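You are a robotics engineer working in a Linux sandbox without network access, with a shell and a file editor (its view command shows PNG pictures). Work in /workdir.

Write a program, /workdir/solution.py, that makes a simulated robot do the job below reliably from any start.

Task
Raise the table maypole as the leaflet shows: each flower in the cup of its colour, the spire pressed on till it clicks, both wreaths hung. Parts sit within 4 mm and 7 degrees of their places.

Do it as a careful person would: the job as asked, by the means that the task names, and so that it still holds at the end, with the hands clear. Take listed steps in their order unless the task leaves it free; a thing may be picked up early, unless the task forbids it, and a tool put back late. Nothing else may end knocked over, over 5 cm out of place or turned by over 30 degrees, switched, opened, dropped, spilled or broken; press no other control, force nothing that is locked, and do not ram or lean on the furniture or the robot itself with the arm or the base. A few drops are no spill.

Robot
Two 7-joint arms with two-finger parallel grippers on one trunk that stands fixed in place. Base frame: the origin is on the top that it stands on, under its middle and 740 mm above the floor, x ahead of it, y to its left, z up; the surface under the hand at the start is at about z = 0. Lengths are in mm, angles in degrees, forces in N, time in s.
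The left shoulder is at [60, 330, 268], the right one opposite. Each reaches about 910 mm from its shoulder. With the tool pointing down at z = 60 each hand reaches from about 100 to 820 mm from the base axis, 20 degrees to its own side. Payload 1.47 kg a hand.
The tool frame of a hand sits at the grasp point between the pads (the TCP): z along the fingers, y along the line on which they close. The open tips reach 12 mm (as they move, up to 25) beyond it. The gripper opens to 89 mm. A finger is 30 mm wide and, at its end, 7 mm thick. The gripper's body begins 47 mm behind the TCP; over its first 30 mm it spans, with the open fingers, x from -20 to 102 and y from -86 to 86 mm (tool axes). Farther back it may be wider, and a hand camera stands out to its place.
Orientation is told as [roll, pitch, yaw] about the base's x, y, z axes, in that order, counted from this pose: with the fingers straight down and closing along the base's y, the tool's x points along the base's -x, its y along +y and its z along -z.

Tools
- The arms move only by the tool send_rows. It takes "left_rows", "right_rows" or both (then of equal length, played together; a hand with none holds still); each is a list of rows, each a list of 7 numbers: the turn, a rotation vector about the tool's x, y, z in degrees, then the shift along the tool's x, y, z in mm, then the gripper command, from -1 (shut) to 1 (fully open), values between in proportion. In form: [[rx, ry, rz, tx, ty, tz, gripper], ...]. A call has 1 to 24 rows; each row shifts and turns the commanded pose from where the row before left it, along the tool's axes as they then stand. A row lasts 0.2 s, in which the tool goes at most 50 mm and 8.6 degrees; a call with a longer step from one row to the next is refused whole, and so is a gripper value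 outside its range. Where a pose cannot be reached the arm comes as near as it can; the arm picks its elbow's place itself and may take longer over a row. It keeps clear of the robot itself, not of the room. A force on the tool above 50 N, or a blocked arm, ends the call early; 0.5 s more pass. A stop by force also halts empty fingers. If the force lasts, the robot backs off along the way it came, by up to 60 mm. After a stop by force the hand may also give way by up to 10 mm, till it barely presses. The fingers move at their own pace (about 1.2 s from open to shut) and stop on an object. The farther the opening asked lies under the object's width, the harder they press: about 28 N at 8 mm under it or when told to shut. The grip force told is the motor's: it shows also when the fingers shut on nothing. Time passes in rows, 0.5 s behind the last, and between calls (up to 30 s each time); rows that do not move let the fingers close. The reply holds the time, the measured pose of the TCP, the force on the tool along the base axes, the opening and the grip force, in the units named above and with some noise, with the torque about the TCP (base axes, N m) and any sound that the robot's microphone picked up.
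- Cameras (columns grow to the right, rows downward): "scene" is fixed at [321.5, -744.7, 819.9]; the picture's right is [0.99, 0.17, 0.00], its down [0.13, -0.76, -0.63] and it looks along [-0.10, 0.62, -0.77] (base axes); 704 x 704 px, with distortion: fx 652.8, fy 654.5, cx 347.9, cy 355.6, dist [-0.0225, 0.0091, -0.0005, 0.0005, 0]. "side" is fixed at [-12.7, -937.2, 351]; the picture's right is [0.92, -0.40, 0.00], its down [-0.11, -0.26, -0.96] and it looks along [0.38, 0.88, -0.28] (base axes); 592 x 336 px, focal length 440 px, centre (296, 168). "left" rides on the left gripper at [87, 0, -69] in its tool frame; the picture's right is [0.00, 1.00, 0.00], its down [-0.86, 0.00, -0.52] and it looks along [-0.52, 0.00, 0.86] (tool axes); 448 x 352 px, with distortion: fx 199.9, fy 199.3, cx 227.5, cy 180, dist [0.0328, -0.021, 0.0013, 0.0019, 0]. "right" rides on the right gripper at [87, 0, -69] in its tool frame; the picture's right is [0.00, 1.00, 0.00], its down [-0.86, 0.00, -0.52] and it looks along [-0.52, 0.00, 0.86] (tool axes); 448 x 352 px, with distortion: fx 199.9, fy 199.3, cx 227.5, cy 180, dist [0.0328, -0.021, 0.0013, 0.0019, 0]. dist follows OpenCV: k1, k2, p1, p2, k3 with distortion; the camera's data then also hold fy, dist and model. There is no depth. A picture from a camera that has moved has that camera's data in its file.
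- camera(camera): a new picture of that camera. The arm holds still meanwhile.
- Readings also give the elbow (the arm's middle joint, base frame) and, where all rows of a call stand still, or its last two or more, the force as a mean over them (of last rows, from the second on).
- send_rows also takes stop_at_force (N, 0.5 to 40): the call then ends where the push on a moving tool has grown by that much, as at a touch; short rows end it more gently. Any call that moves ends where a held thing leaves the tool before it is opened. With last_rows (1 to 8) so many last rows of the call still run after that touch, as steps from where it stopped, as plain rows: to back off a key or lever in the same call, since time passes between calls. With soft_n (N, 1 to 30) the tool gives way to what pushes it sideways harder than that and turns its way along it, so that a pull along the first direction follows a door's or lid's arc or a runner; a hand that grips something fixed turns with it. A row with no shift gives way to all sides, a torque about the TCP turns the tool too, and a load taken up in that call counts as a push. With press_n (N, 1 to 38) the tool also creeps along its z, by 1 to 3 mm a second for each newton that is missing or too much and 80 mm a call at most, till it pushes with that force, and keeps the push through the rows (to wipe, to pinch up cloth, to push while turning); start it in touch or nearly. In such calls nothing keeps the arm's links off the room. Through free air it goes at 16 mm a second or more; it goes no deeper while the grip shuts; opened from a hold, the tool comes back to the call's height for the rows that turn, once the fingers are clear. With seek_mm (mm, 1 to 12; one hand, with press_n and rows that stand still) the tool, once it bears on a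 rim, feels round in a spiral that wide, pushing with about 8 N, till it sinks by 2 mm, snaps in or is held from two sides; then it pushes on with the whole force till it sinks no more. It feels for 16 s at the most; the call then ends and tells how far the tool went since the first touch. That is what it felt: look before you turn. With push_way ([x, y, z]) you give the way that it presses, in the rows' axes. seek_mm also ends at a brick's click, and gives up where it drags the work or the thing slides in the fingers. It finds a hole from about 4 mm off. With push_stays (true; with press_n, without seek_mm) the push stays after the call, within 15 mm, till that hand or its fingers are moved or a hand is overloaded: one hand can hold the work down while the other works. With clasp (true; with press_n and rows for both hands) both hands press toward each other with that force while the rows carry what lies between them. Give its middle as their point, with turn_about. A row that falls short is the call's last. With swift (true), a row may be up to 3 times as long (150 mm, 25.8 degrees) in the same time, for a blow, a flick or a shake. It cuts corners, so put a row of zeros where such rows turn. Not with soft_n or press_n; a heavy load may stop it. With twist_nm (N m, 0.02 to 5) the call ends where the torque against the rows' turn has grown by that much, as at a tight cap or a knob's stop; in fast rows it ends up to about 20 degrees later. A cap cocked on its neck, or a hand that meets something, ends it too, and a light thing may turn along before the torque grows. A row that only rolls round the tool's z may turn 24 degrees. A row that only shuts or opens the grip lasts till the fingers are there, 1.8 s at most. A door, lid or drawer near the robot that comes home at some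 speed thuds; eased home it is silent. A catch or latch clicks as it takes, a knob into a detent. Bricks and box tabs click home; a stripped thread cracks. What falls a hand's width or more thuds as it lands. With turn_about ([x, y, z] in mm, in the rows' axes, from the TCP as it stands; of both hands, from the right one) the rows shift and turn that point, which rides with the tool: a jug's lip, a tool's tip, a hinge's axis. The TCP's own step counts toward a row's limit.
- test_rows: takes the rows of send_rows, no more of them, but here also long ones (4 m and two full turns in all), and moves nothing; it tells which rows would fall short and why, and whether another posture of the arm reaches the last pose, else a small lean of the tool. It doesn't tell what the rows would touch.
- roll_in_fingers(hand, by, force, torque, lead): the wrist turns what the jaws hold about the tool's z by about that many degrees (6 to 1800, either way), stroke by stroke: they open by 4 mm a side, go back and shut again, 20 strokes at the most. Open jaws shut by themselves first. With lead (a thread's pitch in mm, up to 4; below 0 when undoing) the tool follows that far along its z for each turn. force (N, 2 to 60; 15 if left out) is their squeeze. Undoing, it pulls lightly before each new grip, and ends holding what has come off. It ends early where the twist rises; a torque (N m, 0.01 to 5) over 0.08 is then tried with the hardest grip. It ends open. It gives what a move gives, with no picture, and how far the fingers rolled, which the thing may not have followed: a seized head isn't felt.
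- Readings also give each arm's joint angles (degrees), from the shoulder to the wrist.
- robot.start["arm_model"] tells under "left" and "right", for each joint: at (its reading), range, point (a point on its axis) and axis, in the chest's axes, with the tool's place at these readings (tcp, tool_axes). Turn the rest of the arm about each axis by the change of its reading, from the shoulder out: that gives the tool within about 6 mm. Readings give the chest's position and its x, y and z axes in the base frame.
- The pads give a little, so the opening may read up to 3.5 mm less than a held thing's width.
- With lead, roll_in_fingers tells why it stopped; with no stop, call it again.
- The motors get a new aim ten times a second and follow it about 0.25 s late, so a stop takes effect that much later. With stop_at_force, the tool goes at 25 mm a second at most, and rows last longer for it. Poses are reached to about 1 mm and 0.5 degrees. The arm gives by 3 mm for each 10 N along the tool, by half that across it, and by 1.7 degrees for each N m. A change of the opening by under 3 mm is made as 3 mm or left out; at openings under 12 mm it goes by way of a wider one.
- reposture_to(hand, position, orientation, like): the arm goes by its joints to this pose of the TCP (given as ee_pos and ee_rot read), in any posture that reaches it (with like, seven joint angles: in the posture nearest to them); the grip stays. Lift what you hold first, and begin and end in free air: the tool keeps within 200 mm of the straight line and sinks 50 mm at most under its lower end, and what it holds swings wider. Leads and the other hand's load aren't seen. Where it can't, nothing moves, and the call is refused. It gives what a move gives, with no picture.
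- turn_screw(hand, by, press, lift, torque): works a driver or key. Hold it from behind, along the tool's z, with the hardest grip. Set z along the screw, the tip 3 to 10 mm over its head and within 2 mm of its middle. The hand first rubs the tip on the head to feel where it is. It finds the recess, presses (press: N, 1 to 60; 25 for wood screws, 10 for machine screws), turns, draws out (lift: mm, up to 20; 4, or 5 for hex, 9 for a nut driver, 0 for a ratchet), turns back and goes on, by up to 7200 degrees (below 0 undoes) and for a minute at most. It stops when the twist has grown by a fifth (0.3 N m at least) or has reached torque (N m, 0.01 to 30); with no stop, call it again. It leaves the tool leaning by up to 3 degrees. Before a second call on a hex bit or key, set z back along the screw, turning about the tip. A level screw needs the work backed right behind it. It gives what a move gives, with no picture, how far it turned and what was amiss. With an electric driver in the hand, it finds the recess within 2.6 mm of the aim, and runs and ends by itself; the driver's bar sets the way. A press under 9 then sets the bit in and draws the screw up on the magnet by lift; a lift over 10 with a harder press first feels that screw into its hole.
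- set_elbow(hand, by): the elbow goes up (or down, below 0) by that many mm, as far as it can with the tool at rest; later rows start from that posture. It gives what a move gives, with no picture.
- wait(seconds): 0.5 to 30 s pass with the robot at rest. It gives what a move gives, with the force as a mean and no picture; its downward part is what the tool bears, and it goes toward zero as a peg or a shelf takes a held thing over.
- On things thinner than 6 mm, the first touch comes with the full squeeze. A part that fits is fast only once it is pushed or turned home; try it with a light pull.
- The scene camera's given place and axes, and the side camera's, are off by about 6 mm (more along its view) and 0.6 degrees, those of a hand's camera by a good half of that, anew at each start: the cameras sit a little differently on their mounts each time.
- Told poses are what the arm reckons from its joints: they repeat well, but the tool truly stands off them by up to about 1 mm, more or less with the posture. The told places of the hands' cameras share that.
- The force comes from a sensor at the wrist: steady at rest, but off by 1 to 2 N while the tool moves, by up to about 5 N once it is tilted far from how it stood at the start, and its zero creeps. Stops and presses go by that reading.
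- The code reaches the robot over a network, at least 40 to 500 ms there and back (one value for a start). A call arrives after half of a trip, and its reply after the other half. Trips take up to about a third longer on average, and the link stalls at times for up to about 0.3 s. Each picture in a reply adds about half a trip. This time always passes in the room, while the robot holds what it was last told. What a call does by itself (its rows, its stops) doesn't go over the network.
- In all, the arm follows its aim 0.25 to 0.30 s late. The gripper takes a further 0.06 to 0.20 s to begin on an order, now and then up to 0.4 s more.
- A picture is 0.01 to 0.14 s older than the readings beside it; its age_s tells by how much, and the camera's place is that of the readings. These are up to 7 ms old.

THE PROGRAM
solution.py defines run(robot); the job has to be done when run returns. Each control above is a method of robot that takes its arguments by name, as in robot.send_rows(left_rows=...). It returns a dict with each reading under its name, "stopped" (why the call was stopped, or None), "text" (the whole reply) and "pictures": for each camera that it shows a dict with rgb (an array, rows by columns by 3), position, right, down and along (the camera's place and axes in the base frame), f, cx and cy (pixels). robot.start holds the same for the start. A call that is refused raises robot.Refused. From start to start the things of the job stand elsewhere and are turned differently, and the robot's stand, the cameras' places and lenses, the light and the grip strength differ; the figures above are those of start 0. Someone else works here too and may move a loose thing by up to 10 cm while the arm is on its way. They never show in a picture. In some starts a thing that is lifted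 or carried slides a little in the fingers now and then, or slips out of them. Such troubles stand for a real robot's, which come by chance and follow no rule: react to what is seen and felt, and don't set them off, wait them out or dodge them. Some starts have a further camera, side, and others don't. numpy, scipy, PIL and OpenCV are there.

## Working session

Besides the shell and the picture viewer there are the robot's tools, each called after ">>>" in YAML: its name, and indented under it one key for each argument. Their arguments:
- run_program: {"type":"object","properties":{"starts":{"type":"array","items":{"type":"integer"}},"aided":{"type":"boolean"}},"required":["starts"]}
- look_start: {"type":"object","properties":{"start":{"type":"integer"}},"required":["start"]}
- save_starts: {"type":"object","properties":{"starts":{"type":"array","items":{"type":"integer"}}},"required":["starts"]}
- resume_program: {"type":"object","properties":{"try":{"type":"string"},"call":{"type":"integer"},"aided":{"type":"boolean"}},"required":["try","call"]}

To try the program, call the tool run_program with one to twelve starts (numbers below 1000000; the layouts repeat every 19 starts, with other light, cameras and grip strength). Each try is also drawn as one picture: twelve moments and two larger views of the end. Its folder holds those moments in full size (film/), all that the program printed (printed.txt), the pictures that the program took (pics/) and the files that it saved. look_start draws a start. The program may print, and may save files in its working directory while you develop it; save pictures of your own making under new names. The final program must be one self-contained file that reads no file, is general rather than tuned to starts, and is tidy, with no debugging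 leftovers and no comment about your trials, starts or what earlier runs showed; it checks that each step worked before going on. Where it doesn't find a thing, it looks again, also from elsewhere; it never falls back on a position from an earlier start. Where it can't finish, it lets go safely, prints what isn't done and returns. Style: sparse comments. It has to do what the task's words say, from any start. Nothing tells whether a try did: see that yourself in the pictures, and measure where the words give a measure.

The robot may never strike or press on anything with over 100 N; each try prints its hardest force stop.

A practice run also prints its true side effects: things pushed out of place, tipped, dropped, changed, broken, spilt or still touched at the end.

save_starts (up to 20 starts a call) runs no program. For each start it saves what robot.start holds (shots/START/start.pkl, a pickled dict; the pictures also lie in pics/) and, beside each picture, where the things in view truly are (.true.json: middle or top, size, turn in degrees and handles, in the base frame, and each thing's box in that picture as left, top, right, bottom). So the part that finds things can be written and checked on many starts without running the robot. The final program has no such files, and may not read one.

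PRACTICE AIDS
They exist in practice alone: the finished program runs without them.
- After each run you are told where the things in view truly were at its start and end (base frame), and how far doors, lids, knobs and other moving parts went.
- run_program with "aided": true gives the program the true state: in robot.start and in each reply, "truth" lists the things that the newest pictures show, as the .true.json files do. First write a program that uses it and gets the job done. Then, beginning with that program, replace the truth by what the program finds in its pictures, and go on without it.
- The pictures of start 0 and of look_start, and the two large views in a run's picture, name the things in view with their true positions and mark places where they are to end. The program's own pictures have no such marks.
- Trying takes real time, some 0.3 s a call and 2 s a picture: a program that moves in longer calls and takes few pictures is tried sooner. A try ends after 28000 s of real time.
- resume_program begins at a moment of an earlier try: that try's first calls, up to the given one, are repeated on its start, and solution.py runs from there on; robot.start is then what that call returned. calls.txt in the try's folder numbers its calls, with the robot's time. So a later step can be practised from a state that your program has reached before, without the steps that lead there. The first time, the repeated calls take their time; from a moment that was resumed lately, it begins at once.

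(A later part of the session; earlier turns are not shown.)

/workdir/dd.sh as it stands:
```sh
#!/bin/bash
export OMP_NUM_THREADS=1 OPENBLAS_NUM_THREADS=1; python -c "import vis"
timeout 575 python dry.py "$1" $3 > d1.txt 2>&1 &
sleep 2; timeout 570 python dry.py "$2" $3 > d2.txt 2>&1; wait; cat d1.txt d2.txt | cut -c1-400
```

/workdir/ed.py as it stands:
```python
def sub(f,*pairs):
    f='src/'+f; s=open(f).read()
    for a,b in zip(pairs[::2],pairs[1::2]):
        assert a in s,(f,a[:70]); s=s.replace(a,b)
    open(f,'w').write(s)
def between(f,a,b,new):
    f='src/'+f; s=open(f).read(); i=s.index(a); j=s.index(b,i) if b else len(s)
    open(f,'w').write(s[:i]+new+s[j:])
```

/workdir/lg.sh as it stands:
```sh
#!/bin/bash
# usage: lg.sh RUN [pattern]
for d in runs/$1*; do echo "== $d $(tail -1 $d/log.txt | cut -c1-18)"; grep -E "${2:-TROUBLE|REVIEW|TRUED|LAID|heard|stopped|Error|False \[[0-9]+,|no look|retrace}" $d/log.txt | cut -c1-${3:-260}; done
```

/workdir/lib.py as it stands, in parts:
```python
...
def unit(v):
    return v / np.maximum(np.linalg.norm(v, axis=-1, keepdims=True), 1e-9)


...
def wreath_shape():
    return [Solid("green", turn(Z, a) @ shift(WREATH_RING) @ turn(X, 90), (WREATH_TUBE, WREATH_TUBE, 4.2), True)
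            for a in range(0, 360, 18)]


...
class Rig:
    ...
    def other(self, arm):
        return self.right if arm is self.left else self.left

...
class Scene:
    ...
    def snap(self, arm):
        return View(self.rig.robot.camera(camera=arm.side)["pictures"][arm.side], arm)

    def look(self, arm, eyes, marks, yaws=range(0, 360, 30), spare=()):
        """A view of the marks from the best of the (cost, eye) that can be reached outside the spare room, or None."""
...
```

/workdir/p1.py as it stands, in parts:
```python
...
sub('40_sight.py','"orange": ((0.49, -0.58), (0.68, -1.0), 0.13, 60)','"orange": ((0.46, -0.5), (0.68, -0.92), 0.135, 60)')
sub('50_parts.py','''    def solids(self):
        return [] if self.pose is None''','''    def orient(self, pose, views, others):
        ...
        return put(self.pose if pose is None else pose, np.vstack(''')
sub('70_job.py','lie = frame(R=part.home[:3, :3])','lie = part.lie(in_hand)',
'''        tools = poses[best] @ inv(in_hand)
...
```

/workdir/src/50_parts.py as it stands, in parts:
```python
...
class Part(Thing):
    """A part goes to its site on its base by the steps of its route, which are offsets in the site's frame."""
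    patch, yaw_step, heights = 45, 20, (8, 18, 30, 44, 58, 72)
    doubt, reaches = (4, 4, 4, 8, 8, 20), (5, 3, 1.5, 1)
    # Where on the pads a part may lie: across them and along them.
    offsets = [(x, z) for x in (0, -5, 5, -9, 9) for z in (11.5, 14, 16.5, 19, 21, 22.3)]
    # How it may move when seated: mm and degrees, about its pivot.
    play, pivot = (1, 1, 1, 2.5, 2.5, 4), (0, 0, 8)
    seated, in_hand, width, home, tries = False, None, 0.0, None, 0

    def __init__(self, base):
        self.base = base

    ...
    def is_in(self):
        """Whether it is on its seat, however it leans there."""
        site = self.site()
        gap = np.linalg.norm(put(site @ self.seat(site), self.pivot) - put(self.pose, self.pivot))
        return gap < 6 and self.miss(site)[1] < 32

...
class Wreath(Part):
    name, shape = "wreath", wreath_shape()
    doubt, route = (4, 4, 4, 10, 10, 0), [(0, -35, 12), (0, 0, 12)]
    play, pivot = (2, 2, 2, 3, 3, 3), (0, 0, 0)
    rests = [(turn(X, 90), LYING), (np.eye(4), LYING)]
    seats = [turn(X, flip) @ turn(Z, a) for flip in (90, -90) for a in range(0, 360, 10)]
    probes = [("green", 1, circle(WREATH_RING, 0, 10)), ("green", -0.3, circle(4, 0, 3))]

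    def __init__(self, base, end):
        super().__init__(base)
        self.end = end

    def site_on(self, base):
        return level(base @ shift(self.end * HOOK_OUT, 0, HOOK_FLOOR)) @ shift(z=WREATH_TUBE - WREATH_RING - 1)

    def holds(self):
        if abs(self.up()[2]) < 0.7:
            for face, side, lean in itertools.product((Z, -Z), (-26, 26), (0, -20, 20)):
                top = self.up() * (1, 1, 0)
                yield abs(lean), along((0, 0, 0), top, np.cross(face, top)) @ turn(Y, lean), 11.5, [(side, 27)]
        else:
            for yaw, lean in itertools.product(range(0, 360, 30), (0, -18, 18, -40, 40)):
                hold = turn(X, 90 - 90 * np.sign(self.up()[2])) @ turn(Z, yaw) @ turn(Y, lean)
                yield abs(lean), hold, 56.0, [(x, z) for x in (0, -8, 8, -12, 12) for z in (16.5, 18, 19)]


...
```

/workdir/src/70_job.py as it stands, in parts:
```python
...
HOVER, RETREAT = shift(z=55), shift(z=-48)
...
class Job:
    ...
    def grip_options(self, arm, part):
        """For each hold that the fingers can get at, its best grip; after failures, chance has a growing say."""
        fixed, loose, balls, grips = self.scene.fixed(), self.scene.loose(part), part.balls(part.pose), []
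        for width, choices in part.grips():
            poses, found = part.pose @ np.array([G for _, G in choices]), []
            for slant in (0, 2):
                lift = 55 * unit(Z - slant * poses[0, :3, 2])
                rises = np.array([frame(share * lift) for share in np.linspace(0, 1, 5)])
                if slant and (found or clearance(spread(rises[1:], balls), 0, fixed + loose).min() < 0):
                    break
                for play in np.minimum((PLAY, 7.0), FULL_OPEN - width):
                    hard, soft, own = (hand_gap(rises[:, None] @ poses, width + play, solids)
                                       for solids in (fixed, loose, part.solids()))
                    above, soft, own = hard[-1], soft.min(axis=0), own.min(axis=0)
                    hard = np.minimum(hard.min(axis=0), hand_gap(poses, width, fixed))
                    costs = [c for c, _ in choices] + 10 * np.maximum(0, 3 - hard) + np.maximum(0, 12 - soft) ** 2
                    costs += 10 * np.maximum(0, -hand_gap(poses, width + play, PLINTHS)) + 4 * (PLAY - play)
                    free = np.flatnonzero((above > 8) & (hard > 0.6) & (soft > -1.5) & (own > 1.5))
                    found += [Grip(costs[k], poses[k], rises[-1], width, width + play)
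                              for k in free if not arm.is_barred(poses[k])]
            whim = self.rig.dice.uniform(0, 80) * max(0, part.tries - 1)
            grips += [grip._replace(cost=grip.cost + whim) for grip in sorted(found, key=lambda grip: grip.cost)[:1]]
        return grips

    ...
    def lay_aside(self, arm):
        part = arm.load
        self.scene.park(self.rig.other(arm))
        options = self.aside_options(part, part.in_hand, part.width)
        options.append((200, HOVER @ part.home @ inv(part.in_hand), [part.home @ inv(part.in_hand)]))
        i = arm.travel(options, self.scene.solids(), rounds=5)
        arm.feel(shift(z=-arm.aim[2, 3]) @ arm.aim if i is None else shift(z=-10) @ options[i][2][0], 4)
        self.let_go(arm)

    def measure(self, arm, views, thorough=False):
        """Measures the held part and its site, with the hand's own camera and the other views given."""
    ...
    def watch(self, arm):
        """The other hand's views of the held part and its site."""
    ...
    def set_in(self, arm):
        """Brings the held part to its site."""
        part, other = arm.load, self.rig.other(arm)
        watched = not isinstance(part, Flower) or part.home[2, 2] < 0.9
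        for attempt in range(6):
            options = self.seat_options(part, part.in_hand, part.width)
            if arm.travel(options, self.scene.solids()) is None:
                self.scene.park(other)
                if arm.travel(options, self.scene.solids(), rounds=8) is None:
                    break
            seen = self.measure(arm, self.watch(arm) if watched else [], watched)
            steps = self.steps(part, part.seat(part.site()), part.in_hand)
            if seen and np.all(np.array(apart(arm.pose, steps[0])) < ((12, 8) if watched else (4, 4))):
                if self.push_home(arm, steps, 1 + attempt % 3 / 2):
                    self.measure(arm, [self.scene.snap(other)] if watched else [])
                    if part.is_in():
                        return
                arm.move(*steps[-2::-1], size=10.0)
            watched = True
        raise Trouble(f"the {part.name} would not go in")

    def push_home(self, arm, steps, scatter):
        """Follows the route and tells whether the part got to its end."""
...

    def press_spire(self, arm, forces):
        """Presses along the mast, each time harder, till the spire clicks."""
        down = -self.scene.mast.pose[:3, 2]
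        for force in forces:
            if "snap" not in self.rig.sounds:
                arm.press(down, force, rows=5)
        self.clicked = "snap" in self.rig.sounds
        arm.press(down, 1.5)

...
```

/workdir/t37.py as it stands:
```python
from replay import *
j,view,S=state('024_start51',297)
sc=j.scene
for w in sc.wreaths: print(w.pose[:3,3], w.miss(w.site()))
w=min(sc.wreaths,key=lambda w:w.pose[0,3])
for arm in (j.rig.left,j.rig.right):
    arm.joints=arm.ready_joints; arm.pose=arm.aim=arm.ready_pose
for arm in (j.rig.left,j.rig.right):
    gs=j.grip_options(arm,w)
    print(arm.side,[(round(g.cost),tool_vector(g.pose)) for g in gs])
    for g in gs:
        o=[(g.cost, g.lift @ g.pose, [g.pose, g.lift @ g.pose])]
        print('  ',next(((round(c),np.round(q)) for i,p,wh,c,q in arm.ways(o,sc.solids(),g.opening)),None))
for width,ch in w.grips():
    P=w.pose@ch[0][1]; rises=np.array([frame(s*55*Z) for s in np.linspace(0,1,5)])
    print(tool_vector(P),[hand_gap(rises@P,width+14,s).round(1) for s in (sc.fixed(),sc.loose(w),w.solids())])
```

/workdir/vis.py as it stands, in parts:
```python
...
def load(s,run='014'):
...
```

```bash
cd /workdir && export OMP_NUM_THREADS=1 && python - <<'E'
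from ed import *
sub('70_job.py','lift = 55 * unit(Z - slant','lift = part.lift * unit(Z - slant',
 'options.append((200, HOVER @ part.home','options.append((200 * part.tries, HOVER @ part.home',
 '''                if self.push_home(arm, steps, 1 + attempt % 3 / 2):
                    self.measure(arm, [self.scene.snap(other)] if watched else [])
                    if part.is_in():
                        return
''','''                if self.push_home(arm, steps, 1 + attempt % 3 / 2) and self.is_home(arm, watched):
                    return
''',
 '''    def press_spire(self''','''    def is_home(self, arm, watched):
        """Whether the held part is seen on its seat, at a glance or else at a closer look."""
        part, in_hand = arm.load, arm.load.in_hand
        self.measure(arm, [self.scene.snap(self.rig.other(arm))] if watched else [])
        if not part.is_in():
            part.in_hand = in_hand
            self.measure(arm, self.watch(arm))
        return part.is_in()

    def press_spire(self''')
sub('50_parts.py','''    doubt, reaches = (4, 4, 4, 8, 8, 20), (5, 3, 1.5, 1)
''','''    doubt, reaches, lift = (4, 4, 4, 8, 8, 20), (5, 3, 1.5, 1), 55
''','''    name, shape = "wreath", wreath_shape()
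''','''    name, shape, lift = "wreath", wreath_shape(), 72
''')
E
python t37.py | head -10; sed -n '/def measure/,/def watch/p' src/70_job.py
```

```text
[445.71 -75.97 145.19] (np.float64(2.033779865467299), np.float64(0.9505386175231247))
[288.53 -57.76 146.96] (np.float64(1.7870734449616203), np.float64(12.281892605271633))
left [(128, array([262.65, -60.24, 173.96,  -0.25,  -0.02,   5.74])), (148, array([255.02, -61.06, 163.44,   1.76, -19.92,   5.79])), (148, array([ 255.02,  -61.06,  163.44,    1.76,  -19.92, -174.21]))]
   (208, array([  10.,  -10.,   50.,  121.,    9.,   66., -119.]))
   (234, array([   6.,  -22.,   61.,  130.,    1.,   55., -109.]))
   (331, array([-14., -49.,  72., 128.,  32.,  63.,  47.]))
right [(128, array([262.65, -60.24, 173.96,  -0.25,  -0.02,   5.74])), (148, array([255.02, -61.06, 163.44,   1.76, -19.92,   5.79])), (148, array([ 255.02,  -61.06,  163.44,    1.76,  -19.92, -174.21]))]
   (197, array([  15.,  -32.,   32.,  139.,   17.,   70., -149.]))
   (221, array([  20.,  -48.,   39.,  152.,   16.,   55., -142.]))
   (260, array([ -8., -73.,  55., 149.,  47.,  72.,  12.]))
    def measure(self, arm, views, thorough=False):
        """Measures the held part and its site, with the hand's own camera and the other views given."""
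        part, scene = arm.load, self.scene
        part.pose, views = arm.pose @ part.in_hand, [scene.snap(arm)] + views
        if thorough and len(views) > 1:
            scene.regain(arm, views, part)
        guesses = scene.refit(arm, views, part)
        part.in_hand = inv(arm.pose) @ part.pose
        if guesses[scene.foot].total > 150 and guesses[scene.foot].match < 0.3:
            arm.feel(HOVER @ arm.aim, size=5.0)
            scene.review()
            if not part.base.seated:
                raise Trouble(f"the {part.base.name} is no longer in place")
            return False
        return min(guesses[part].match, guesses[part.base].match) > 0.35

    def watch(self, arm):
```

```bash
cd /workdir && export OMP_NUM_THREADS=1 && python - <<'E'
from ed import *
sub('70_job.py','''        if not part.is_in():
            part.in_hand = in_hand
            self.measure(arm, self.watch(arm))
        return part.is_in()
''','''        if part.is_in():
            return True
        part.in_hand = in_hand
        return self.measure(arm, self.watch(arm), True) and part.is_in()
''')
E
python build.py 95_log.py && (time ./dd.sh "[1,5]" "[13,16]" 3) 2>&1 | tail -12 | cut -c1-200
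```

```text
1 3 48s 305 
5 3 73s 331 l:nogrip(pink flower)x2 r:nogrip(pink flower)x2 ASIDE[447.  98.  85.][(-139, 76)]
13 3 60s 313 l:nogrip(blue flower)x2
16 3 58s 307 

real	2m2.356s
user	3m57.086s
sys	0m0.312s
```

>>> run_program:
  starts: [117,109,100,104,114,108,111,106]

```text
start 117: the program ran to its end; ended at 1053 s after 794 calls; force stops 0; side effects: none; picture: runs/025_start117/film.png
truly, at the start (base frame, mm): maypole foot middle [405.0, -171.0, 22.0], turned -160.0 degrees; white wooden flower middle [443.0, 60.0, 32.0], turned 26.0 degrees; blue wooden flower middle [331.0, 84.0, 32.0], turned -110.0 degrees; yellow wooden flower middle [386.0, 32.0, 32.0], turned 87.0 degrees; red wooden flower middle [59.0, 91.0, 23.0], turned -158.0 degrees; purple wooden flower middle [396.0, 106.0, 32.0], turned 18.0 degrees; orange wooden flower middle [352.0, 283.0, 23.0], turned -141.0 degrees; pink wooden flower middle [77.0, 9.0, 23.0], turned 92.0 degrees; maypole mast middle [284.0, -467.0, 25.0], turned 179.0 degrees; crossbar middle [354.0, -466.0, 45.0], turned -91.0 degrees; wooden wreath middle [445.0, -413.0, 37.0], turned -91.0 degrees; wooden wreath middle [442.0, -523.0, 37.0], turned -91.0 degrees; maypole spire middle [519.0, 95.0, 19.0], turned 50.0 degrees; flower board middle [411.0, 133.0, 12.0], turned -91.0 degrees; pole board middle [398.0, -467.0, 27.0], turned -91.0 degrees; maypole leaflet middle [661.0, -172.0, 133.0], turned -91.0 degrees
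truly, at the end (base frame, mm): maypole foot middle [405.0, -171.0, 22.0], turned -160.0 degrees; white wooden flower middle [385.0, -117.0, 44.0], turned 20.0 degrees; blue wooden flower middle [350.0, -153.0, 44.0], turned -100.0 degrees; yellow wooden flower middle [356.0, -203.0, 44.0], turned 140.0 degrees; red wooden flower middle [400.0, -229.0, 44.0], turned 141.0 degrees; purple wooden flower middle [447.0, -211.0, 44.0], turned 140.0 degrees; orange wooden flower middle [463.0, -163.0, 44.0], turned -160.0 degrees; pink wooden flower middle [436.0, -122.0, 44.0], turned 140.0 degrees; maypole mast middle [406.0, -171.0, 124.0], turned -160.0 degrees; crossbar middle [405.0, -171.0, 187.0], turned -160.0 degrees; wooden wreath middle [479.0, -144.0, 147.0], turned -160.0 degrees; wooden wreath middle [331.0, -199.0, 147.0], turned 20.0 degrees; maypole spire middle [406.0, -171.0, 253.0], turned 43.0 degrees; pole board middle [398.0, -467.0, 27.0], turned -91.0 degrees
truly, parts that move: left sixth garden window turns from 0 (shut) to 70 (open) degrees: 0 at the start, 0 to 0 on the way, 0 at the end; cake box left back ear turns from 90 (shut) to 0 (open) degrees: 0 at the start, 0 to 0 on the way, 0 at the end; right fifth garden window turns from 0 (shut) to 70 (open) degrees: 0 at the start, 0 to 0 on the way, 0 at the end
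The maypole stands.

start 109: the program ran to its end; ended at 1260 s after 858 calls; force stops 0; side effects: none; picture: runs/025_start109/film.png
truly, at the start (base frame, mm): maypole foot middle [321.0, -64.0, 22.0], turned -121.0 degrees; white wooden flower middle [405.0, 309.0, 32.0], turned 15.0 degrees; blue wooden flower middle [393.0, 163.0, 32.0], turned 139.0 degrees; yellow wooden flower middle [297.0, 218.0, 32.0], turned 26.0 degrees; red wooden flower middle [260.0, 284.0, 32.0], turned -23.0 degrees; purple wooden flower middle [292.0, 108.0, 32.0], turned -19.0 degrees; orange wooden flower middle [537.0, 236.0, 32.0], turned 144.0 degrees; pink wooden flower middle [219.0, 389.0, 23.0], turned 139.0 degrees; maypole mast middle [276.0, -368.0, 25.0], turned -180.0 degrees; crossbar middle [345.0, -365.0, 45.0], turned -90.0 degrees; wooden wreath middle [435.0, -310.0, 37.0], turned -90.0 degrees; wooden wreath middle [435.0, -420.0, 37.0], turned -90.0 degrees; maypole spire middle [469.0, 289.0, 19.0], turned 39.0 degrees; maypole leaflet middle [646.0, -65.0, 133.0], turned -90.0 degrees; flower board middle [390.0, 235.0, 12.0], turned -90.0 degrees; pole board middle [390.0, -365.0, 27.0], turned -90.0 degrees
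truly, at the end (base frame, mm): maypole foot middle [321.0, -64.0, 22.0], turned -121.0 degrees; white wooden flower middle [271.0, -34.0, 44.0], turned -61.0 degrees; blue wooden flower middle [267.0, -84.0, 44.0], turned 119.0 degrees; yellow wooden flower middle [302.0, -120.0, 44.0], turned -61.0 degrees; red wooden flower middle [353.0, -113.0, 44.0], turned -1.0 degrees; purple wooden flower middle [378.0, -69.0, 44.0], turned -62.0 degrees; orange wooden flower middle [361.0, -22.0, 44.0], turned 119.0 degrees; pink wooden flower middle [314.0, -7.0, 44.0], turned -1.0 degrees; maypole mast middle [321.0, -65.0, 124.0], turned -121.0 degrees; crossbar middle [322.0, -65.0, 187.0], turned -121.0 degrees; wooden wreath middle [364.0, 3.0, 147.0], turned -121.0 degrees; wooden wreath middle [280.0, -131.0, 147.0], turned -121.0 degrees; maypole spire middle [321.0, -65.0, 253.0], turned 59.0 degrees; pole board middle [387.0, -365.0, 27.0], turned -90.0 degrees; flower board middle [390.0, 235.0, 12.0], turned -90.0 degrees
truly, parts that move: right fifth garden window turns from 0 (shut) to 70 (open) degrees: 0 at the start, 0 to 0 on the way, 0 at the end; cake box left side turns from 90 (shut) to 0 (open) degrees: 0 at the start, 0 to 0 on the way, 0 at the end; cake box left back ear turns from 90 (shut) to 0 (open) degrees: 0 at the start, 0 to 0 on the way, 0 at the end
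The maypole stands.

start 100: the program ran to its end; ended at 1152 s after 796 calls; force stops 0; side effects: none; picture: runs/025_start100/film.png
truly, at the start (base frame, mm): maypole foot middle [303.0, -106.0, 22.0], turned 109.0 degrees; white wooden flower middle [388.0, 353.0, 10.0], turned -2.0 degrees; blue wooden flower middle [379.0, 83.0, 32.0], turned 134.0 degrees; yellow wooden flower middle [331.0, 69.0, 32.0], turned 94.0 degrees; red wooden flower middle [203.0, 168.0, 9.0], turned -65.0 degrees; purple wooden flower middle [376.0, 133.0, 32.0], turned -101.0 degrees; orange wooden flower middle [460.0, 279.0, 32.0], turned -45.0 degrees; pink wooden flower middle [219.0, 258.0, 23.0], turned -95.0 degrees; maypole mast middle [276.0, -418.0, 25.0], turned -180.0 degrees; crossbar middle [345.0, -415.0, 45.0], turned -90.0 degrees; wooden wreath middle [435.0, -360.0, 37.0], turned -90.0 degrees; wooden wreath middle [435.0, -470.0, 37.0], turned -90.0 degrees; maypole spire middle [405.0, 211.0, 19.0], turned 149.0 degrees; flower board middle [390.0, 185.0, 12.0], turned -90.0 degrees; maypole leaflet middle [646.0, -115.0, 133.0], turned -90.0 degrees; pole board middle [390.0, -415.0, 27.0], turned -90.0 degrees
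truly, at the end (base frame, mm): maypole foot middle [303.0, -106.0, 22.0], turned 109.0 degrees; white wooden flower middle [358.0, -87.0, 44.0], turned -71.0 degrees; blue wooden flower middle [322.0, -51.0, 44.0], turned 170.0 degrees; yellow wooden flower middle [271.0, -57.0, 44.0], turned 50.0 degrees; red wooden flower middle [245.0, -100.0, 44.0], turned -70.0 degrees; purple wooden flower middle [261.0, -147.0, 44.0], turned 169.0 degrees; orange wooden flower middle [310.0, -164.0, 44.0], turned -131.0 degrees; pink wooden flower middle [352.0, -137.0, 44.0], turned -11.0 degrees; maypole mast middle [302.0, -107.0, 124.0], turned 109.0 degrees; crossbar middle [303.0, -107.0, 187.0], turned 109.0 degrees; wooden wreath middle [329.0, -184.0, 147.0], turned -72.0 degrees; wooden wreath middle [277.0, -33.0, 147.0], turned -71.0 degrees; maypole spire middle [302.0, -107.0, 253.0], turned 95.0 degrees; pole board middle [389.0, -415.0, 27.0], turned -90.0 degrees; flower board middle [390.0, 185.0, 12.0], turned -90.0 degrees
truly, parts that move: right fifth garden window turns from 0 (shut) to 70 (open) degrees: 0 at the start, 0 to 0 on the way, 0 at the end; cake box left back ear turns from 90 (shut) to 0 (open) degrees: 0 at the start, 0 to 0 on the way, 0 at the end; cake box left side turns from 90 (shut) to 0 (open) degrees: 0 at the start, 0 to 0 on the way, 0 at the end; left sixth garden window turns from 0 (shut) to 70 (open) degrees: 0 at the start, 0 to 0 on the way, 0 at the end
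row 1 steps farther than a row can; nothing moved
The maypole stands.

start 104: the program ran to its end; ended at 1166 s after 689 calls; force stops 0; side effects: none; picture: runs/025_start104/film.png
truly, at the start (base frame, mm): maypole foot middle [338.0, -62.0, 22.0], turned -92.0 degrees; white wooden flower middle [501.0, 303.0, 32.0], turned -79.0 degrees; blue wooden flower middle [411.0, 168.0, 32.0], turned -38.0 degrees; yellow wooden flower middle [403.0, 112.0, 32.0], turned -157.0 degrees; red wooden flower middle [272.0, 376.0, 32.0], turned 14.0 degrees; purple wooden flower middle [308.0, 209.0, 32.0], turned 170.0 degrees; orange wooden flower middle [490.0, 189.0, 32.0], turned -112.0 degrees; pink wooden flower middle [189.0, 249.0, 23.0], turned 141.0 degrees; maypole mast middle [276.0, -368.0, 25.0], turned -180.0 degrees; crossbar middle [345.0, -365.0, 45.0], turned -90.0 degrees; wooden wreath middle [435.0, -310.0, 37.0], turned -90.0 degrees; wooden wreath middle [435.0, -420.0, 37.0], turned -90.0 degrees; maypole spire middle [410.0, 388.0, 15.0], turned 88.0 degrees; flower board middle [390.0, 235.0, 12.0], turned -90.0 degrees; maypole leaflet middle [646.0, -65.0, 133.0], turned -90.0 degrees; pole board middle [390.0, -365.0, 27.0], turned -90.0 degrees
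truly, at the end (base frame, mm): maypole foot middle [338.0, -62.0, 22.0], turned -92.0 degrees; white wooden flower middle [280.0, -60.0, 44.0], turned -152.0 degrees; blue wooden flower middle [300.0, -106.0, 44.0], turned -92.0 degrees; yellow wooden flower middle [349.0, -119.0, 44.0], turned 148.0 degrees; red wooden flower middle [389.0, -89.0, 44.0], turned 28.0 degrees; purple wooden flower middle [391.0, -38.0, 44.0], turned 148.0 degrees; orange wooden flower middle [352.0, -6.0, 44.0], turned -151.0 degrees; pink wooden flower middle [303.0, -16.0, 44.0], turned 148.0 degrees; maypole mast middle [338.0, -62.0, 124.0], turned 88.0 degrees; crossbar middle [338.0, -62.0, 187.0], turned -92.0 degrees; wooden wreath middle [339.0, 17.0, 147.0], turned -92.0 degrees; wooden wreath middle [338.0, -141.0, 147.0], turned -92.0 degrees; maypole spire middle [338.0, -62.0, 253.0], turned -176.0 degrees; pole board middle [390.0, -365.0, 27.0], turned -90.0 degrees; flower board middle [390.0, 235.0, 12.0], turned -90.0 degrees
truly, parts that move: right fifth garden window turns from 0 (shut) to 70 (open) degrees: 0 at the start, 0 to 0 on the way, 0 at the end; left sixth garden window turns from 0 (shut) to 70 (open) degrees: 0 at the start, 0 to 0 on the way, 0 at the end; cake box back wall turns from 90 (shut) to 0 (open) degrees: -0 at the start, -0 to -0 on the way, -0 at the end; cake box lid turns from 90 (shut) to 0 (open) degrees: 0 at the start, 0 to 0 on the way, 0 at the end
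The maypole stands.

start 114: the program ran to its end; ended at 941 s after 676 calls; force stops 0; side effects: none; picture: runs/025_start114/film.png
truly, at the start (base frame, mm): maypole foot middle [313.0, -76.0, 22.0], turned 79.0 degrees; white wooden flower middle [472.0, 136.0, 32.0], turned 175.0 degrees; blue wooden flower middle [259.0, 147.0, 32.0], turned -122.0 degrees; yellow wooden flower middle [322.0, 152.0, 32.0], turned -62.0 degrees; red wooden flower middle [211.0, 353.0, 9.0], turned 8.0 degrees; purple wooden flower middle [368.0, 129.0, 32.0], turned -93.0 degrees; orange wooden flower middle [477.0, 211.0, 32.0], turned 131.0 degrees; pink wooden flower middle [200.0, 85.0, 32.0], turned 28.0 degrees; maypole mast middle [226.0, -418.0, 25.0], turned -180.0 degrees; crossbar middle [295.0, -415.0, 45.0], turned -90.0 degrees; wooden wreath middle [385.0, -360.0, 37.0], turned -90.0 degrees; wooden wreath middle [385.0, -470.0, 37.0], turned -90.0 degrees; maypole spire middle [332.0, 312.0, 18.0], turned 94.0 degrees; maypole leaflet middle [596.0, -115.0, 133.0], turned -90.0 degrees; flower board middle [340.0, 185.0, 12.0], turned -90.0 degrees; pole board middle [340.0, -415.0, 27.0], turned -90.0 degrees
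truly, at the end (base frame, mm): maypole foot middle [313.0, -76.0, 22.0], turned 79.0 degrees; white wooden flower middle [370.0, -87.0, 44.0], turned 139.0 degrees; blue wooden flower middle [357.0, -39.0, 44.0], turned -41.0 degrees; yellow wooden flower middle [311.0, -18.0, 44.0], turned -101.0 degrees; red wooden flower middle [266.0, -41.0, 44.0], turned -101.0 degrees; purple wooden flower middle [257.0, -90.0, 44.0], turned -161.0 degrees; orange wooden flower middle [289.0, -129.0, 44.0], turned 18.0 degrees; pink wooden flower middle [340.0, -127.0, 44.0], turned 19.0 degrees; maypole mast middle [313.0, -76.0, 124.0], turned -101.0 degrees; crossbar middle [313.0, -76.0, 187.0], turned 79.0 degrees; wooden wreath middle [298.0, -154.0, 147.0], turned -101.0 degrees; wooden wreath middle [328.0, 2.0, 147.0], turned -100.0 degrees; maypole spire middle [313.0, -76.0, 253.0], turned 53.0 degrees; pole board middle [340.0, -415.0, 27.0], turned -90.0 degrees; flower board middle [340.0, 185.0, 12.0], turned -90.0 degrees
truly, parts that move: right fifth garden window turns from 0 (shut) to 70 (open) degrees: 0 at the start, 0 to 0 on the way, 0 at the end; left sixth garden window turns from 0 (shut) to 70 (open) degrees: 0 at the start, 0 to 0 on the way, 0 at the end
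The maypole stands.

start 108: the program ran to its end; ended at 937 s after 651 calls; force stops 0; side effects: none; picture: runs/025_start108/film.png
truly, at the start (base frame, mm): maypole foot middle [328.0, -64.0, 22.0], turned 172.0 degrees; white wooden flower middle [477.0, 173.0, 32.0], turned -162.0 degrees; blue wooden flower middle [280.0, 205.0, 32.0], turned -90.0 degrees; yellow wooden flower middle [311.0, 140.0, 32.0], turned 134.0 degrees; red wooden flower middle [172.0, 78.0, 23.0], turned -162.0 degrees; purple wooden flower middle [324.0, 231.0, 32.0], turned -170.0 degrees; orange wooden flower middle [535.0, 255.0, 32.0], turned -97.0 degrees; pink wooden flower middle [328.0, 274.0, 32.0], turned -76.0 degrees; maypole mast middle [276.0, -368.0, 25.0], turned -180.0 degrees; crossbar middle [345.0, -365.0, 45.0], turned -90.0 degrees; wooden wreath middle [435.0, -310.0, 37.0], turned -90.0 degrees; wooden wreath middle [435.0, -420.0, 37.0], turned -90.0 degrees; maypole spire middle [482.0, 319.0, 19.0], turned -113.0 degrees; maypole leaflet middle [646.0, -65.0, 133.0], turned -90.0 degrees; flower board middle [390.0, 235.0, 12.0], turned -90.0 degrees; pole board middle [390.0, -365.0, 27.0], turned -90.0 degrees
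truly, at the end (base frame, mm): maypole foot middle [328.0, -64.0, 22.0], turned 172.0 degrees; white wooden flower middle [336.0, -7.0, 44.0], turned 172.0 degrees; blue wooden flower middle [287.0, -22.0, 44.0], turned -127.0 degrees; yellow wooden flower middle [270.0, -69.0, 44.0], turned 172.0 degrees; red wooden flower middle [296.0, -113.0, 44.0], turned 172.0 degrees; purple wooden flower middle [345.0, -119.0, 44.0], turned 112.0 degrees; orange wooden flower middle [382.0, -84.0, 44.0], turned -128.0 degrees; pink wooden flower middle [377.0, -34.0, 44.0], turned -128.0 degrees; maypole mast middle [328.0, -64.0, 124.0], turned -7.0 degrees; crossbar middle [328.0, -63.0, 187.0], turned 172.0 degrees; wooden wreath middle [407.0, -74.0, 147.0], turned -9.0 degrees; wooden wreath middle [249.0, -54.0, 147.0], turned -8.0 degrees; maypole spire middle [328.0, -64.0, 253.0], turned 168.0 degrees; pole board middle [390.0, -365.0, 27.0], turned -90.0 degrees; flower board middle [390.0, 235.0, 12.0], turned -90.0 degrees
truly, parts that move: right fifth garden window turns from 0 (shut) to 70 (open) degrees: 0 at the start, 0 to 0 on the way, 0 at the end; left sixth garden window turns from 0 (shut) to 70 (open) degrees: 0 at the start, 0 to 0 on the way, 0 at the end
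The maypole stands.

start 111: the program ran to its end; ended at 986 s after 640 calls; force stops 0; side effects: none; picture: runs/025_start111/film.png
truly, at the start (base frame, mm): maypole foot middle [271.0, -32.0, 22.0], turned -167.0 degrees; white wooden flower middle [358.0, 394.0, 32.0], turned -50.0 degrees; blue wooden flower middle [283.0, 191.0, 32.0], turned -45.0 degrees; yellow wooden flower middle [367.0, 190.0, 32.0], turned -158.0 degrees; red wooden flower middle [257.0, 409.0, 32.0], turned 149.0 degrees; purple wooden flower middle [356.0, 291.0, 32.0], turned 118.0 degrees; orange wooden flower middle [412.0, 304.0, 32.0], turned -144.0 degrees; maypole mast middle [226.0, -318.0, 25.0], turned -180.0 degrees; crossbar middle [295.0, -315.0, 45.0], turned -90.0 degrees; wooden wreath middle [385.0, -260.0, 37.0], turned -90.0 degrees; wooden wreath middle [385.0, -370.0, 37.0], turned -90.0 degrees; maypole spire middle [472.0, 249.0, 19.0], turned 31.0 degrees; flower board middle [340.0, 285.0, 12.0], turned -90.0 degrees; maypole leaflet middle [596.0, -15.0, 133.0], turned -90.0 degrees; pole board middle [340.0, -315.0, 27.0], turned -90.0 degrees
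truly, at the end (base frame, mm): maypole foot middle [271.0, -32.0, 22.0], turned -167.0 degrees; white wooden flower middle [258.0, 24.0, 44.0], turned -107.0 degrees; blue wooden flower middle [218.0, -7.0, 44.0], turned -47.0 degrees; yellow wooden flower middle [218.0, -57.0, 44.0], turned -107.0 degrees; red wooden flower middle [258.0, -89.0, 44.0], turned 133.0 degrees; purple wooden flower middle [307.0, -78.0, 44.0], turned 73.0 degrees; orange wooden flower middle [329.0, -32.0, 44.0], turned -167.0 degrees; pink wooden flower middle [307.0, 13.0, 44.0], turned 73.0 degrees; maypole mast middle [271.0, -33.0, 124.0], turned 13.0 degrees; crossbar middle [271.0, -33.0, 187.0], turned -167.0 degrees; wooden wreath middle [348.0, -15.0, 147.0], turned 12.0 degrees; wooden wreath middle [192.0, -51.0, 147.0], turned 13.0 degrees; maypole spire middle [271.0, -33.0, 253.0], turned 49.0 degrees; pole board middle [342.0, -315.0, 27.0], turned -90.0 degrees; flower board middle [340.0, 285.0, 12.0], turned -90.0 degrees
truly, parts that move: left sixth garden window turns from 0 (shut) to 70 (open) degrees: 0 at the start, 0 to 0 on the way, 0 at the end; right fifth garden window turns from 0 (shut) to 70 (open) degrees: 0 at the start, 0 to 0 on the way, 0 at the end; cake box left back ear turns from 90 (shut) to 0 (open) degrees: 0 at the start, 0 to 0 on the way, 0 at the end; cake box left side turns from 90 (shut) to 0 (open) degrees: 0 at the start, 0 to 0 on the way, 0 at the end
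The maypole stands.

start 106: the program ran to its end; ended at 826 s after 653 calls; force stops 0; side effects: none; picture: runs/025_start106/film.png
truly, at the start (base frame, mm): maypole foot middle [327.0, -66.0, 22.0], turned -167.0 degrees; white wooden flower middle [445.0, 335.0, 32.0], turned -173.0 degrees; blue wooden flower middle [325.0, 207.0, 32.0], turned -115.0 degrees; yellow wooden flower middle [358.0, 113.0, 32.0], turned 14.0 degrees; red wooden flower middle [236.0, 317.0, 32.0], turned -18.0 degrees; purple wooden flower middle [382.0, 197.0, 32.0], turned 14.0 degrees; orange wooden flower middle [435.0, 190.0, 32.0], turned -72.0 degrees; pink wooden flower middle [250.0, 221.0, 32.0], turned 44.0 degrees; maypole mast middle [276.0, -368.0, 25.0], turned -180.0 degrees; crossbar middle [345.0, -365.0, 45.0], turned -90.0 degrees; wooden wreath middle [435.0, -310.0, 37.0], turned -90.0 degrees; wooden wreath middle [435.0, -420.0, 37.0], turned -90.0 degrees; maypole spire middle [433.0, 280.0, 19.0], turned 171.0 degrees; flower board middle [390.0, 235.0, 12.0], turned -90.0 degrees; maypole leaflet middle [646.0, -65.0, 133.0], turned -90.0 degrees; pole board middle [390.0, -365.0, 27.0], turned -90.0 degrees
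truly, at the end (base frame, mm): maypole foot middle [327.0, -66.0, 22.0], turned -167.0 degrees; white wooden flower middle [314.0, -9.0, 44.0], turned 133.0 degrees; blue wooden flower middle [276.0, -40.0, 44.0], turned -167.0 degrees; yellow wooden flower middle [275.0, -91.0, 44.0], turned 73.0 degrees; red wooden flower middle [315.0, -122.0, 44.0], turned 12.0 degrees; purple wooden flower middle [363.0, -112.0, 44.0], turned -48.0 degrees; orange wooden flower middle [386.0, -66.0, 44.0], turned -107.0 degrees; pink wooden flower middle [364.0, -21.0, 44.0], turned 73.0 degrees; maypole mast middle [328.0, -66.0, 124.0], turned -169.0 degrees; crossbar middle [328.0, -66.0, 187.0], turned -168.0 degrees; wooden wreath middle [406.0, -49.0, 147.0], turned -167.0 degrees; wooden wreath middle [250.0, -84.0, 147.0], turned 12.0 degrees; maypole spire middle [328.0, -66.0, 253.0], turned 86.0 degrees; pole board middle [389.0, -365.0, 27.0], turned -90.0 degrees; flower board middle [390.0, 235.0, 12.0], turned -90.0 degrees
truly, parts that move: right fifth garden window turns from 0 (shut) to 70 (open) degrees: 0 at the start, 0 to 0 on the way, 0 at the end; left sixth garden window turns from 0 (shut) to 70 (open) degrees: 0 at the start, 0 to 0 on the way, 0 at the end
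The maypole stands.
```

```bash
cd /workdir && ./lg.sh 025 "TROUBLE|TRUED|LAID|stopped|Error|retrace|heard|push False|miss False" 200; for d in runs/025*; do grep REVIEW $d/log.txt | tail -1 | cut -c1-240; done; grep -n -B8 -A3 "steps farther" runs/025_start100/log.txt | cut -c1-200
```

```text
== runs/025_start100  1140  189 #794 RE
  821  139 #584   miss False [ 0.7  2.8 -0. ] [-0.1 -2.5 -0.4]
  827  139 #586    heard snap
  892  145 #632 LAID ASIDE [ 456.3 -176.9  104. ]
 1120  180 #779 TRUED crossbar
== runs/025_start104  1166  166 #689   
  570   91 #349   miss False [ 0.1 -0.7  0.7] [-0.1 -0.3 -0.2]
  876  126 #530    heard snap
 1132  158 #672 TRUED crossbar
== runs/025_start106   817  150 #651 RE
  670  126 #531   miss False [1.  0.2 0.1] [ 0.1 -0.2  0.5]
  673  126 #532    heard snap
== runs/025_start108   936  147 #651   
  746  123 #529    heard snap
== runs/025_start109  1259  196 #858   
  261   67 #187   miss False [0.6 0.1 0.6] [-0.1 -0.1  0.1]
  733  111 #524   push False [328.3 -44.3 124.6 -49.   22.3  66.1] [-0.1 -0.1 31.9]
  986  151 #693    heard snap
 1224  186 #842 TRUED crossbar
== runs/025_start111   986  157 #640   
  792  127 #520    heard snap
== runs/025_start114   940  155 #676   
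  766  129 #554    heard snap
== runs/025_start117  1053  186 #794   
  380   97 #271 LAID ASIDE [534.4 228.6  58.6]
  585  115 #437   push False [ 438.4 -118.2   79.   -39.9   33.3 -129.9] [-0.3  0.5 23.2]
  777  142 #577   push False [ 399.3 -171.8  219.2   10.   -26.7   20.4] [ 0.2  0.2 28.6]
  890  159 #669    heard snap
 1140  189 #794 REVIEW whi[0 0 0]0 blu[0 0 1]1 yel[0 0 0]1 red[0 0 1]1 pur[0 0 1]1 ora[0 0 0]1 pin[0 0 0]1 mas[0 0 0]0 cro[-1  1 -2]0 spi[-1  1 -1]0 wre[-2  1  0]1 wre[-2  0  0]0
 1150  166 #685 REVIEW whi[0 0 1]1 blu[0 0 1]1 yel[0 0 0]1 red[0 0 1]1 pur[0 0 1]1 ora[0 0 0]1 pin[0 0 1]1 mas[0 0 0]0 cro[ 0  0 -2]1 spi[ 0  1 -3]0 wre[ 1 -1 -1]1 wre[-1  3 -1]1
  817  150 #651 REVIEW whi[0 0 0]0 blu[0 0 1]1 yel[0 0 0]1 red[0 0 1]1 pur[0 0 1]1 ora[0 0 0]1 pin[0 0 0]1 mas[0 0 0]0 cro[ 0  0 -2]0 spi[ 0  0 -1]0 wre[0 0 0]0 wre[0 1 0]0
  926  147 #648 REVIEW whi[0 0 0]1 blu[0 0 1]1 yel[0 0 0]1 red[0 0 0]1 pur[0 0 0]0 ora[0 0 0]0 pin[0 0 0]1 mas[0 0 0]0 cro[ 0 -1 -1]0 spi[ 0  0 -1]0 wre[ 0 -1  0]1 wre[-1  0  0]1
 1242  196 #855 REVIEW whi[0 0 0]1 blu[0 0 1]0 yel[0 0 0]1 red[0 0 0]1 pur[0 0 1]1 ora[0 0 0]1 pin[0 0 0]0 mas[0 0 0]0 cro[ 0  0 -2]2 spi[ 0  0 -1]0 wre[0 2 0]0 wre[-2  0  0]1
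  976  157 #637 REVIEW whi[0 0 0]1 blu[0 0 0]1 yel[0 0 0]1 red[0 0 1]1 pur[1 0 1]1 ora[0 0 0]1 pin[0 0 0]1 mas[0 0 0]0 cro[ 0  0 -1]1 spi[ 0  0 -1]0 wre[1 0 0]1 wre[1 1 0]0
  931  155 #673 REVIEW whi[-1  0  0]1 blu[0 0 0]1 yel[0 0 0]0 red[0 0 0]1 pur[0 0 0]1 ora[0 0 0]1 pin[-1  0  0]1 mas[0 0 0]0 cro[ 0  1 -1]1 spi[ 0  0 -1]0 wre[1 0 0]1 wre[ 0  1 -1]1
 1044  186 #791 REVIEW whi[0 0 0]0 blu[0 0 1]1 yel[0 0 0]1 red[0 0 0]1 pur[0 0 0]0 ora[0 0 0]1 pin[0 0 0]1 mas[0 0 0]0 cro[ 1  0 -2]0 spi[ 0  0 -1]0 wre[1 0 0]1 wre[0 1 0]1
```

View /workdir/runs/025_start100/film.png

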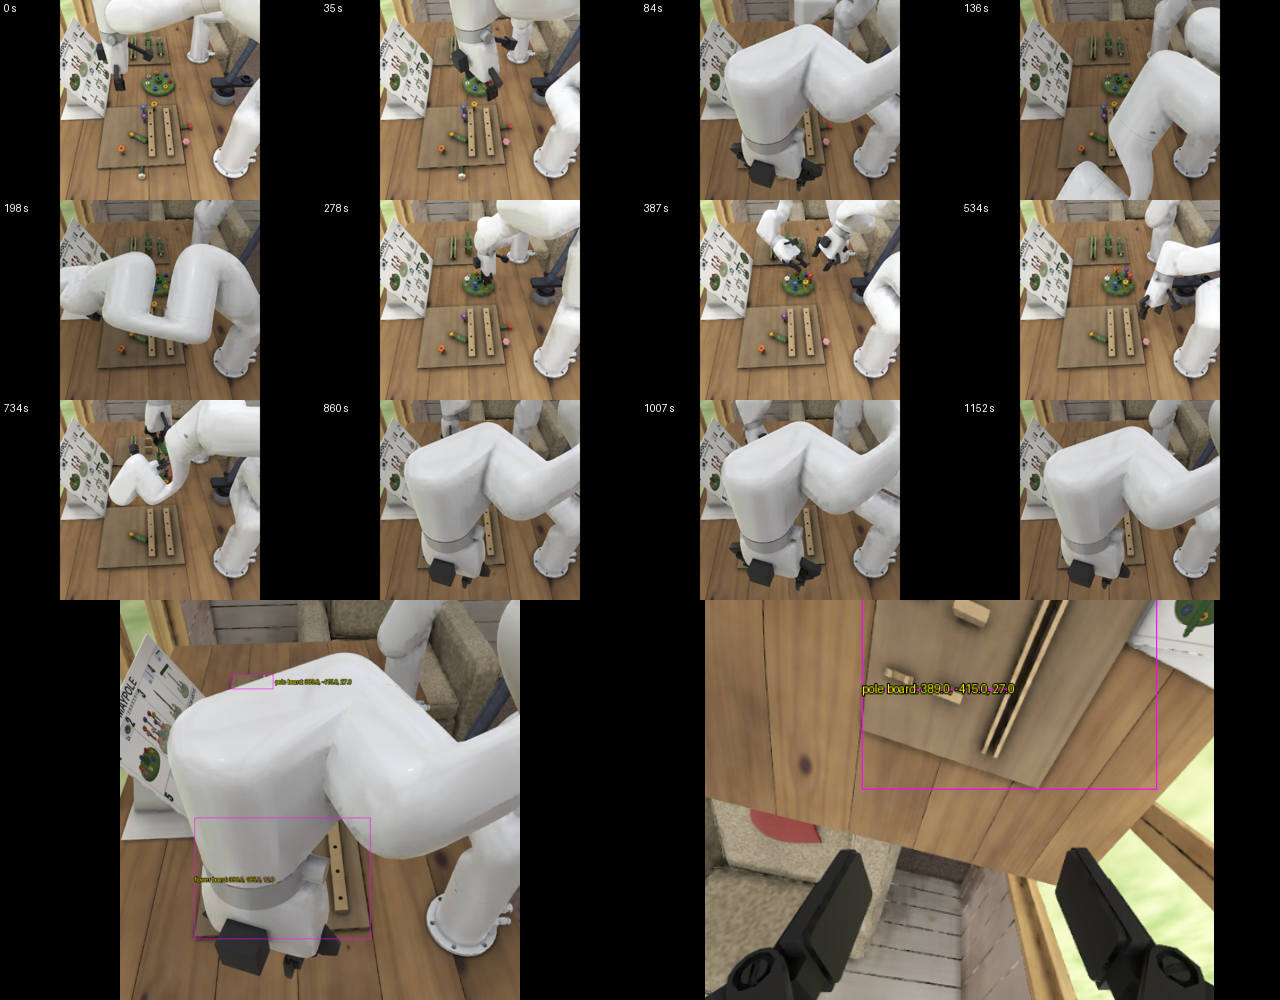

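```bash
cd /workdir && awk '{split($3,a,"#"); if (a[2]>=584 && a[2]<=700) print}' runs/025_start100/log.txt | grep -v "flower@" | grep -v "refit" | cut -c1-190; sed -n 605,630p runs/025_start100/calls.txt | tr '\n' ';'; echo; echo; awk '{split($3,a,"#"); if (a[2]>=505 && a[2]<=545) print}' runs/025_start109/log.txt | grep -v "flower@" | cut -c1-170
```

```text
  821  139 #584   miss False [ 0.7  2.8 -0. ] [-0.1 -2.5 -0.4]
  825  139 #585    press 9 {'rows': 5} [303.9 -85.2 248.2]
  827  139 #586    heard snap
  827  139 #586    press 14 {'rows': 5} [304.3 -85.4 247.1]
  828  139 #587    press 1.5 {} [303.7 -84.4 247.5]
  833  141 #592 DONE spire [ 1.2  0.1 -0.3] [ 0.2  0.1 -0. ]
  848  142 #603 find wreath True [115, 116, 117] 0.53 0.78 wreath@[ 434.4 -359.9   38. ]
  848  143 #607 grip right (0, 11.5, np.float64(25.5), array([ 434.7, -385.9,   65. ,    0. ,    0.6,  -90.1]), array([26.,  0., 27.]))
  863  144 #614    creep False [ 0.4  0.5 -0.2]
  866  144 #616 took True wreath 12.0 [ -3.4  -9.6  -5.2 143.3  -0.9  47.1 -97.8]
  892  145 #632 LAID ASIDE [ 456.3 -176.9  104. ]
  911  150 #645 REVIEW whi[0 0 0]1 blu[0 0 1]1 yel[0 0 0]1 red[0 0 1]1 pur[0 0 1]1 ora[0 0 0]1 pin[0 0 0]0 mas[0 0 0]0 cro[ 0  0 -2]0 spi[-1  0 -1]0
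  931  151 #655 find wreath True [124, 125, 126] 0.53 0.78 wreath@[ 434.5 -470.2   38.6]
  931  152 #661 grip right (0, 11.5, np.float64(25.5), array([ 434.3, -444.2,   65.6,   -0. ,    0. ,   90.3]), array([26.,  0., 27.]))
  946  153 #668    creep False [-0.6  0.   0.1]
  950  153 #670 took True wreath 12.0 [ -4.2  -7.9 -12.8 141.3  -2.3  46.5  74.5]
  963  156 #679   regain [0.5 0.1 0.8] 2.0091889938941416
  963  157 #679   miss True [ -1.3 -35.2  10.6] [-1.3  2.1 -0.1]
  973  157 #683    creep False [ 0.1 -0.2  0.5]
  976  157 #684   push True [264.4   2.7 161.9 -21.8  -6.4 109.8] [ 0.2  0.6 -0.7]
  976  158 #686   miss True [-0.5 -0.4  1.8] [-0.8  1.   1.7]
  982  158 #691 DONE wreath [-2.4 -3.4  1.8] [-0.7  2.3  1.9]
605 850.2 s test_rows;606 850.5 s test_rows;607 852.5 s send_rows;608 854.6 s send_rows;609 854.7 s test_rows;610 854.9 s camera;611 860.3 s send_rows;612 861.6 s send_rows;613 862.7 s send_rows;614 864.0 s send_rows;615 866.1 s send_rows;616 866.5 s test_rows;617 868.8 s send_rows;618 870.5 s send_rows;619 871.0 s test_rows;620 874.9 s send_rows;621 875.1 s camera;622 875.7 s test_rows;623 876.1 s test_rows;624 880.0 s send_rows;625 880.7 s test_rows;626 883.0 s send_rows;627 887.8 s send_rows;628 889.3 s send_rows;629 890.6 s send_rows;630 892.5 s send_rows;

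  709  111 #506    creep False [ 0.1 -0.8 -0.1]
  719  111 #514    creep False [-0.3  0.3 -0.1]
  730  111 #522    creep False [ 0.5 -0.1  0.1]
  733  111 #524   push False [328.3 -44.3 124.6 -49.   22.3  66.1] [-0.1 -0.1 31.9]
  736  113 #527    no look left 54 [319.2 -65.2  64.4]
  741  114 #530    no look left 49 [319.2 -65.2  64.4]
  753  117 #535   regain [0.4 0.7 0.4] 0.6541315854457184
  753  118 #535   refit [90, 88, 89] 0.66/549 foot@[320.  -65.3  21.5] [0.2 0. ]
  753  118 #535   refit [90, 88, 89] 0.57/305 mast@[319.7 -63.5 159.8] [4.2 1.3]
  753  118 #535   miss True [-3.3 -2.6 36.3] [-0.8  1.1 -0.7]
  761  118 #539    creep False [ 0.2 -0.2 -0.1]
```

```bash
cd /workdir && awk '{split($3,a,"#"); if (a[2]>=420 && a[2]<=455 || a[2]>=560 && a[2]<=595) print}' runs/025_start117/log.txt | grep -v "flower@" | cut -c1-170
```

```text
  574  115 #427    creep False [-0.6  0.1  0. ]
  582  115 #435    creep False [-0.1  0.3 -0.3]
  585  115 #437   push False [ 438.4 -118.2   79.   -39.9   33.3 -129.9] [-0.3  0.5 23.2]
  600  118 #448   regain [ 0.1 -0.3  0. ] 0.6710935037914958
  600  118 #448   refit [82, 80, 81] 0.67/1010 foot@[ 404.3 -172.3   22.1] [1.  0.1]
  600  118 #448   miss True [ 2.2  0.8 27.8] [-0.7  0.5  0.4]
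  606  118 #452    creep False [0.  0.2 0.4]
  610  118 #453   push True [ 440.2 -115.7   79.1  -40.4   33.6 -130.1] [ 0.1 -0.3  0.4]
  610  119 #455   refit [84, 83] 0.59/552 foot@[ 404.2 -172.    22.1] [0.3 0.2]
  610  119 #455   miss True [-0.2  0.1  0.5] [-0.4  0.4  0.7]
  756  142 #560    creep True [-0.1  2.1 10.7]
  760  142 #563    creep True [ 0.6  1.3 10.6]
  764  142 #566    creep True [ 2.   0.1 10.8]
  767  142 #569    creep True [ 0.9  1.6 10.7]
  771  142 #572    creep True [ 0.7  0.6 10.7]
  774  142 #575    creep True [ 1.4  1.4 10.6]
  777  142 #577   push False [ 399.3 -171.8  219.2   10.   -26.7   20.4] [ 0.2  0.2 28.6]
  784  145 #587   regain [ 0.5 -0.1 -0.1] 0.26469794280722964
  784  148 #587   refit [110, 108, 109] 0.70/527 foot@[ 405.3 -171.1   21.4] [0.5 0. ]
  784  148 #587   refit [110, 108, 109] 0.50/201 mast@[ 405.9 -170.5  123.4] [0.3 0.8]
  784  148 #587   refit [110, 108, 109] 0.77/557 crossbar@[ 407.5 -168.5  225.5] [0.1 0.1]
  784  148 #587   miss True [-0.7 -1.2 38.2] [ 0.1 -0.2  0.1]
  797  148 #594    creep False [-0.1  0.6  0.1]
```

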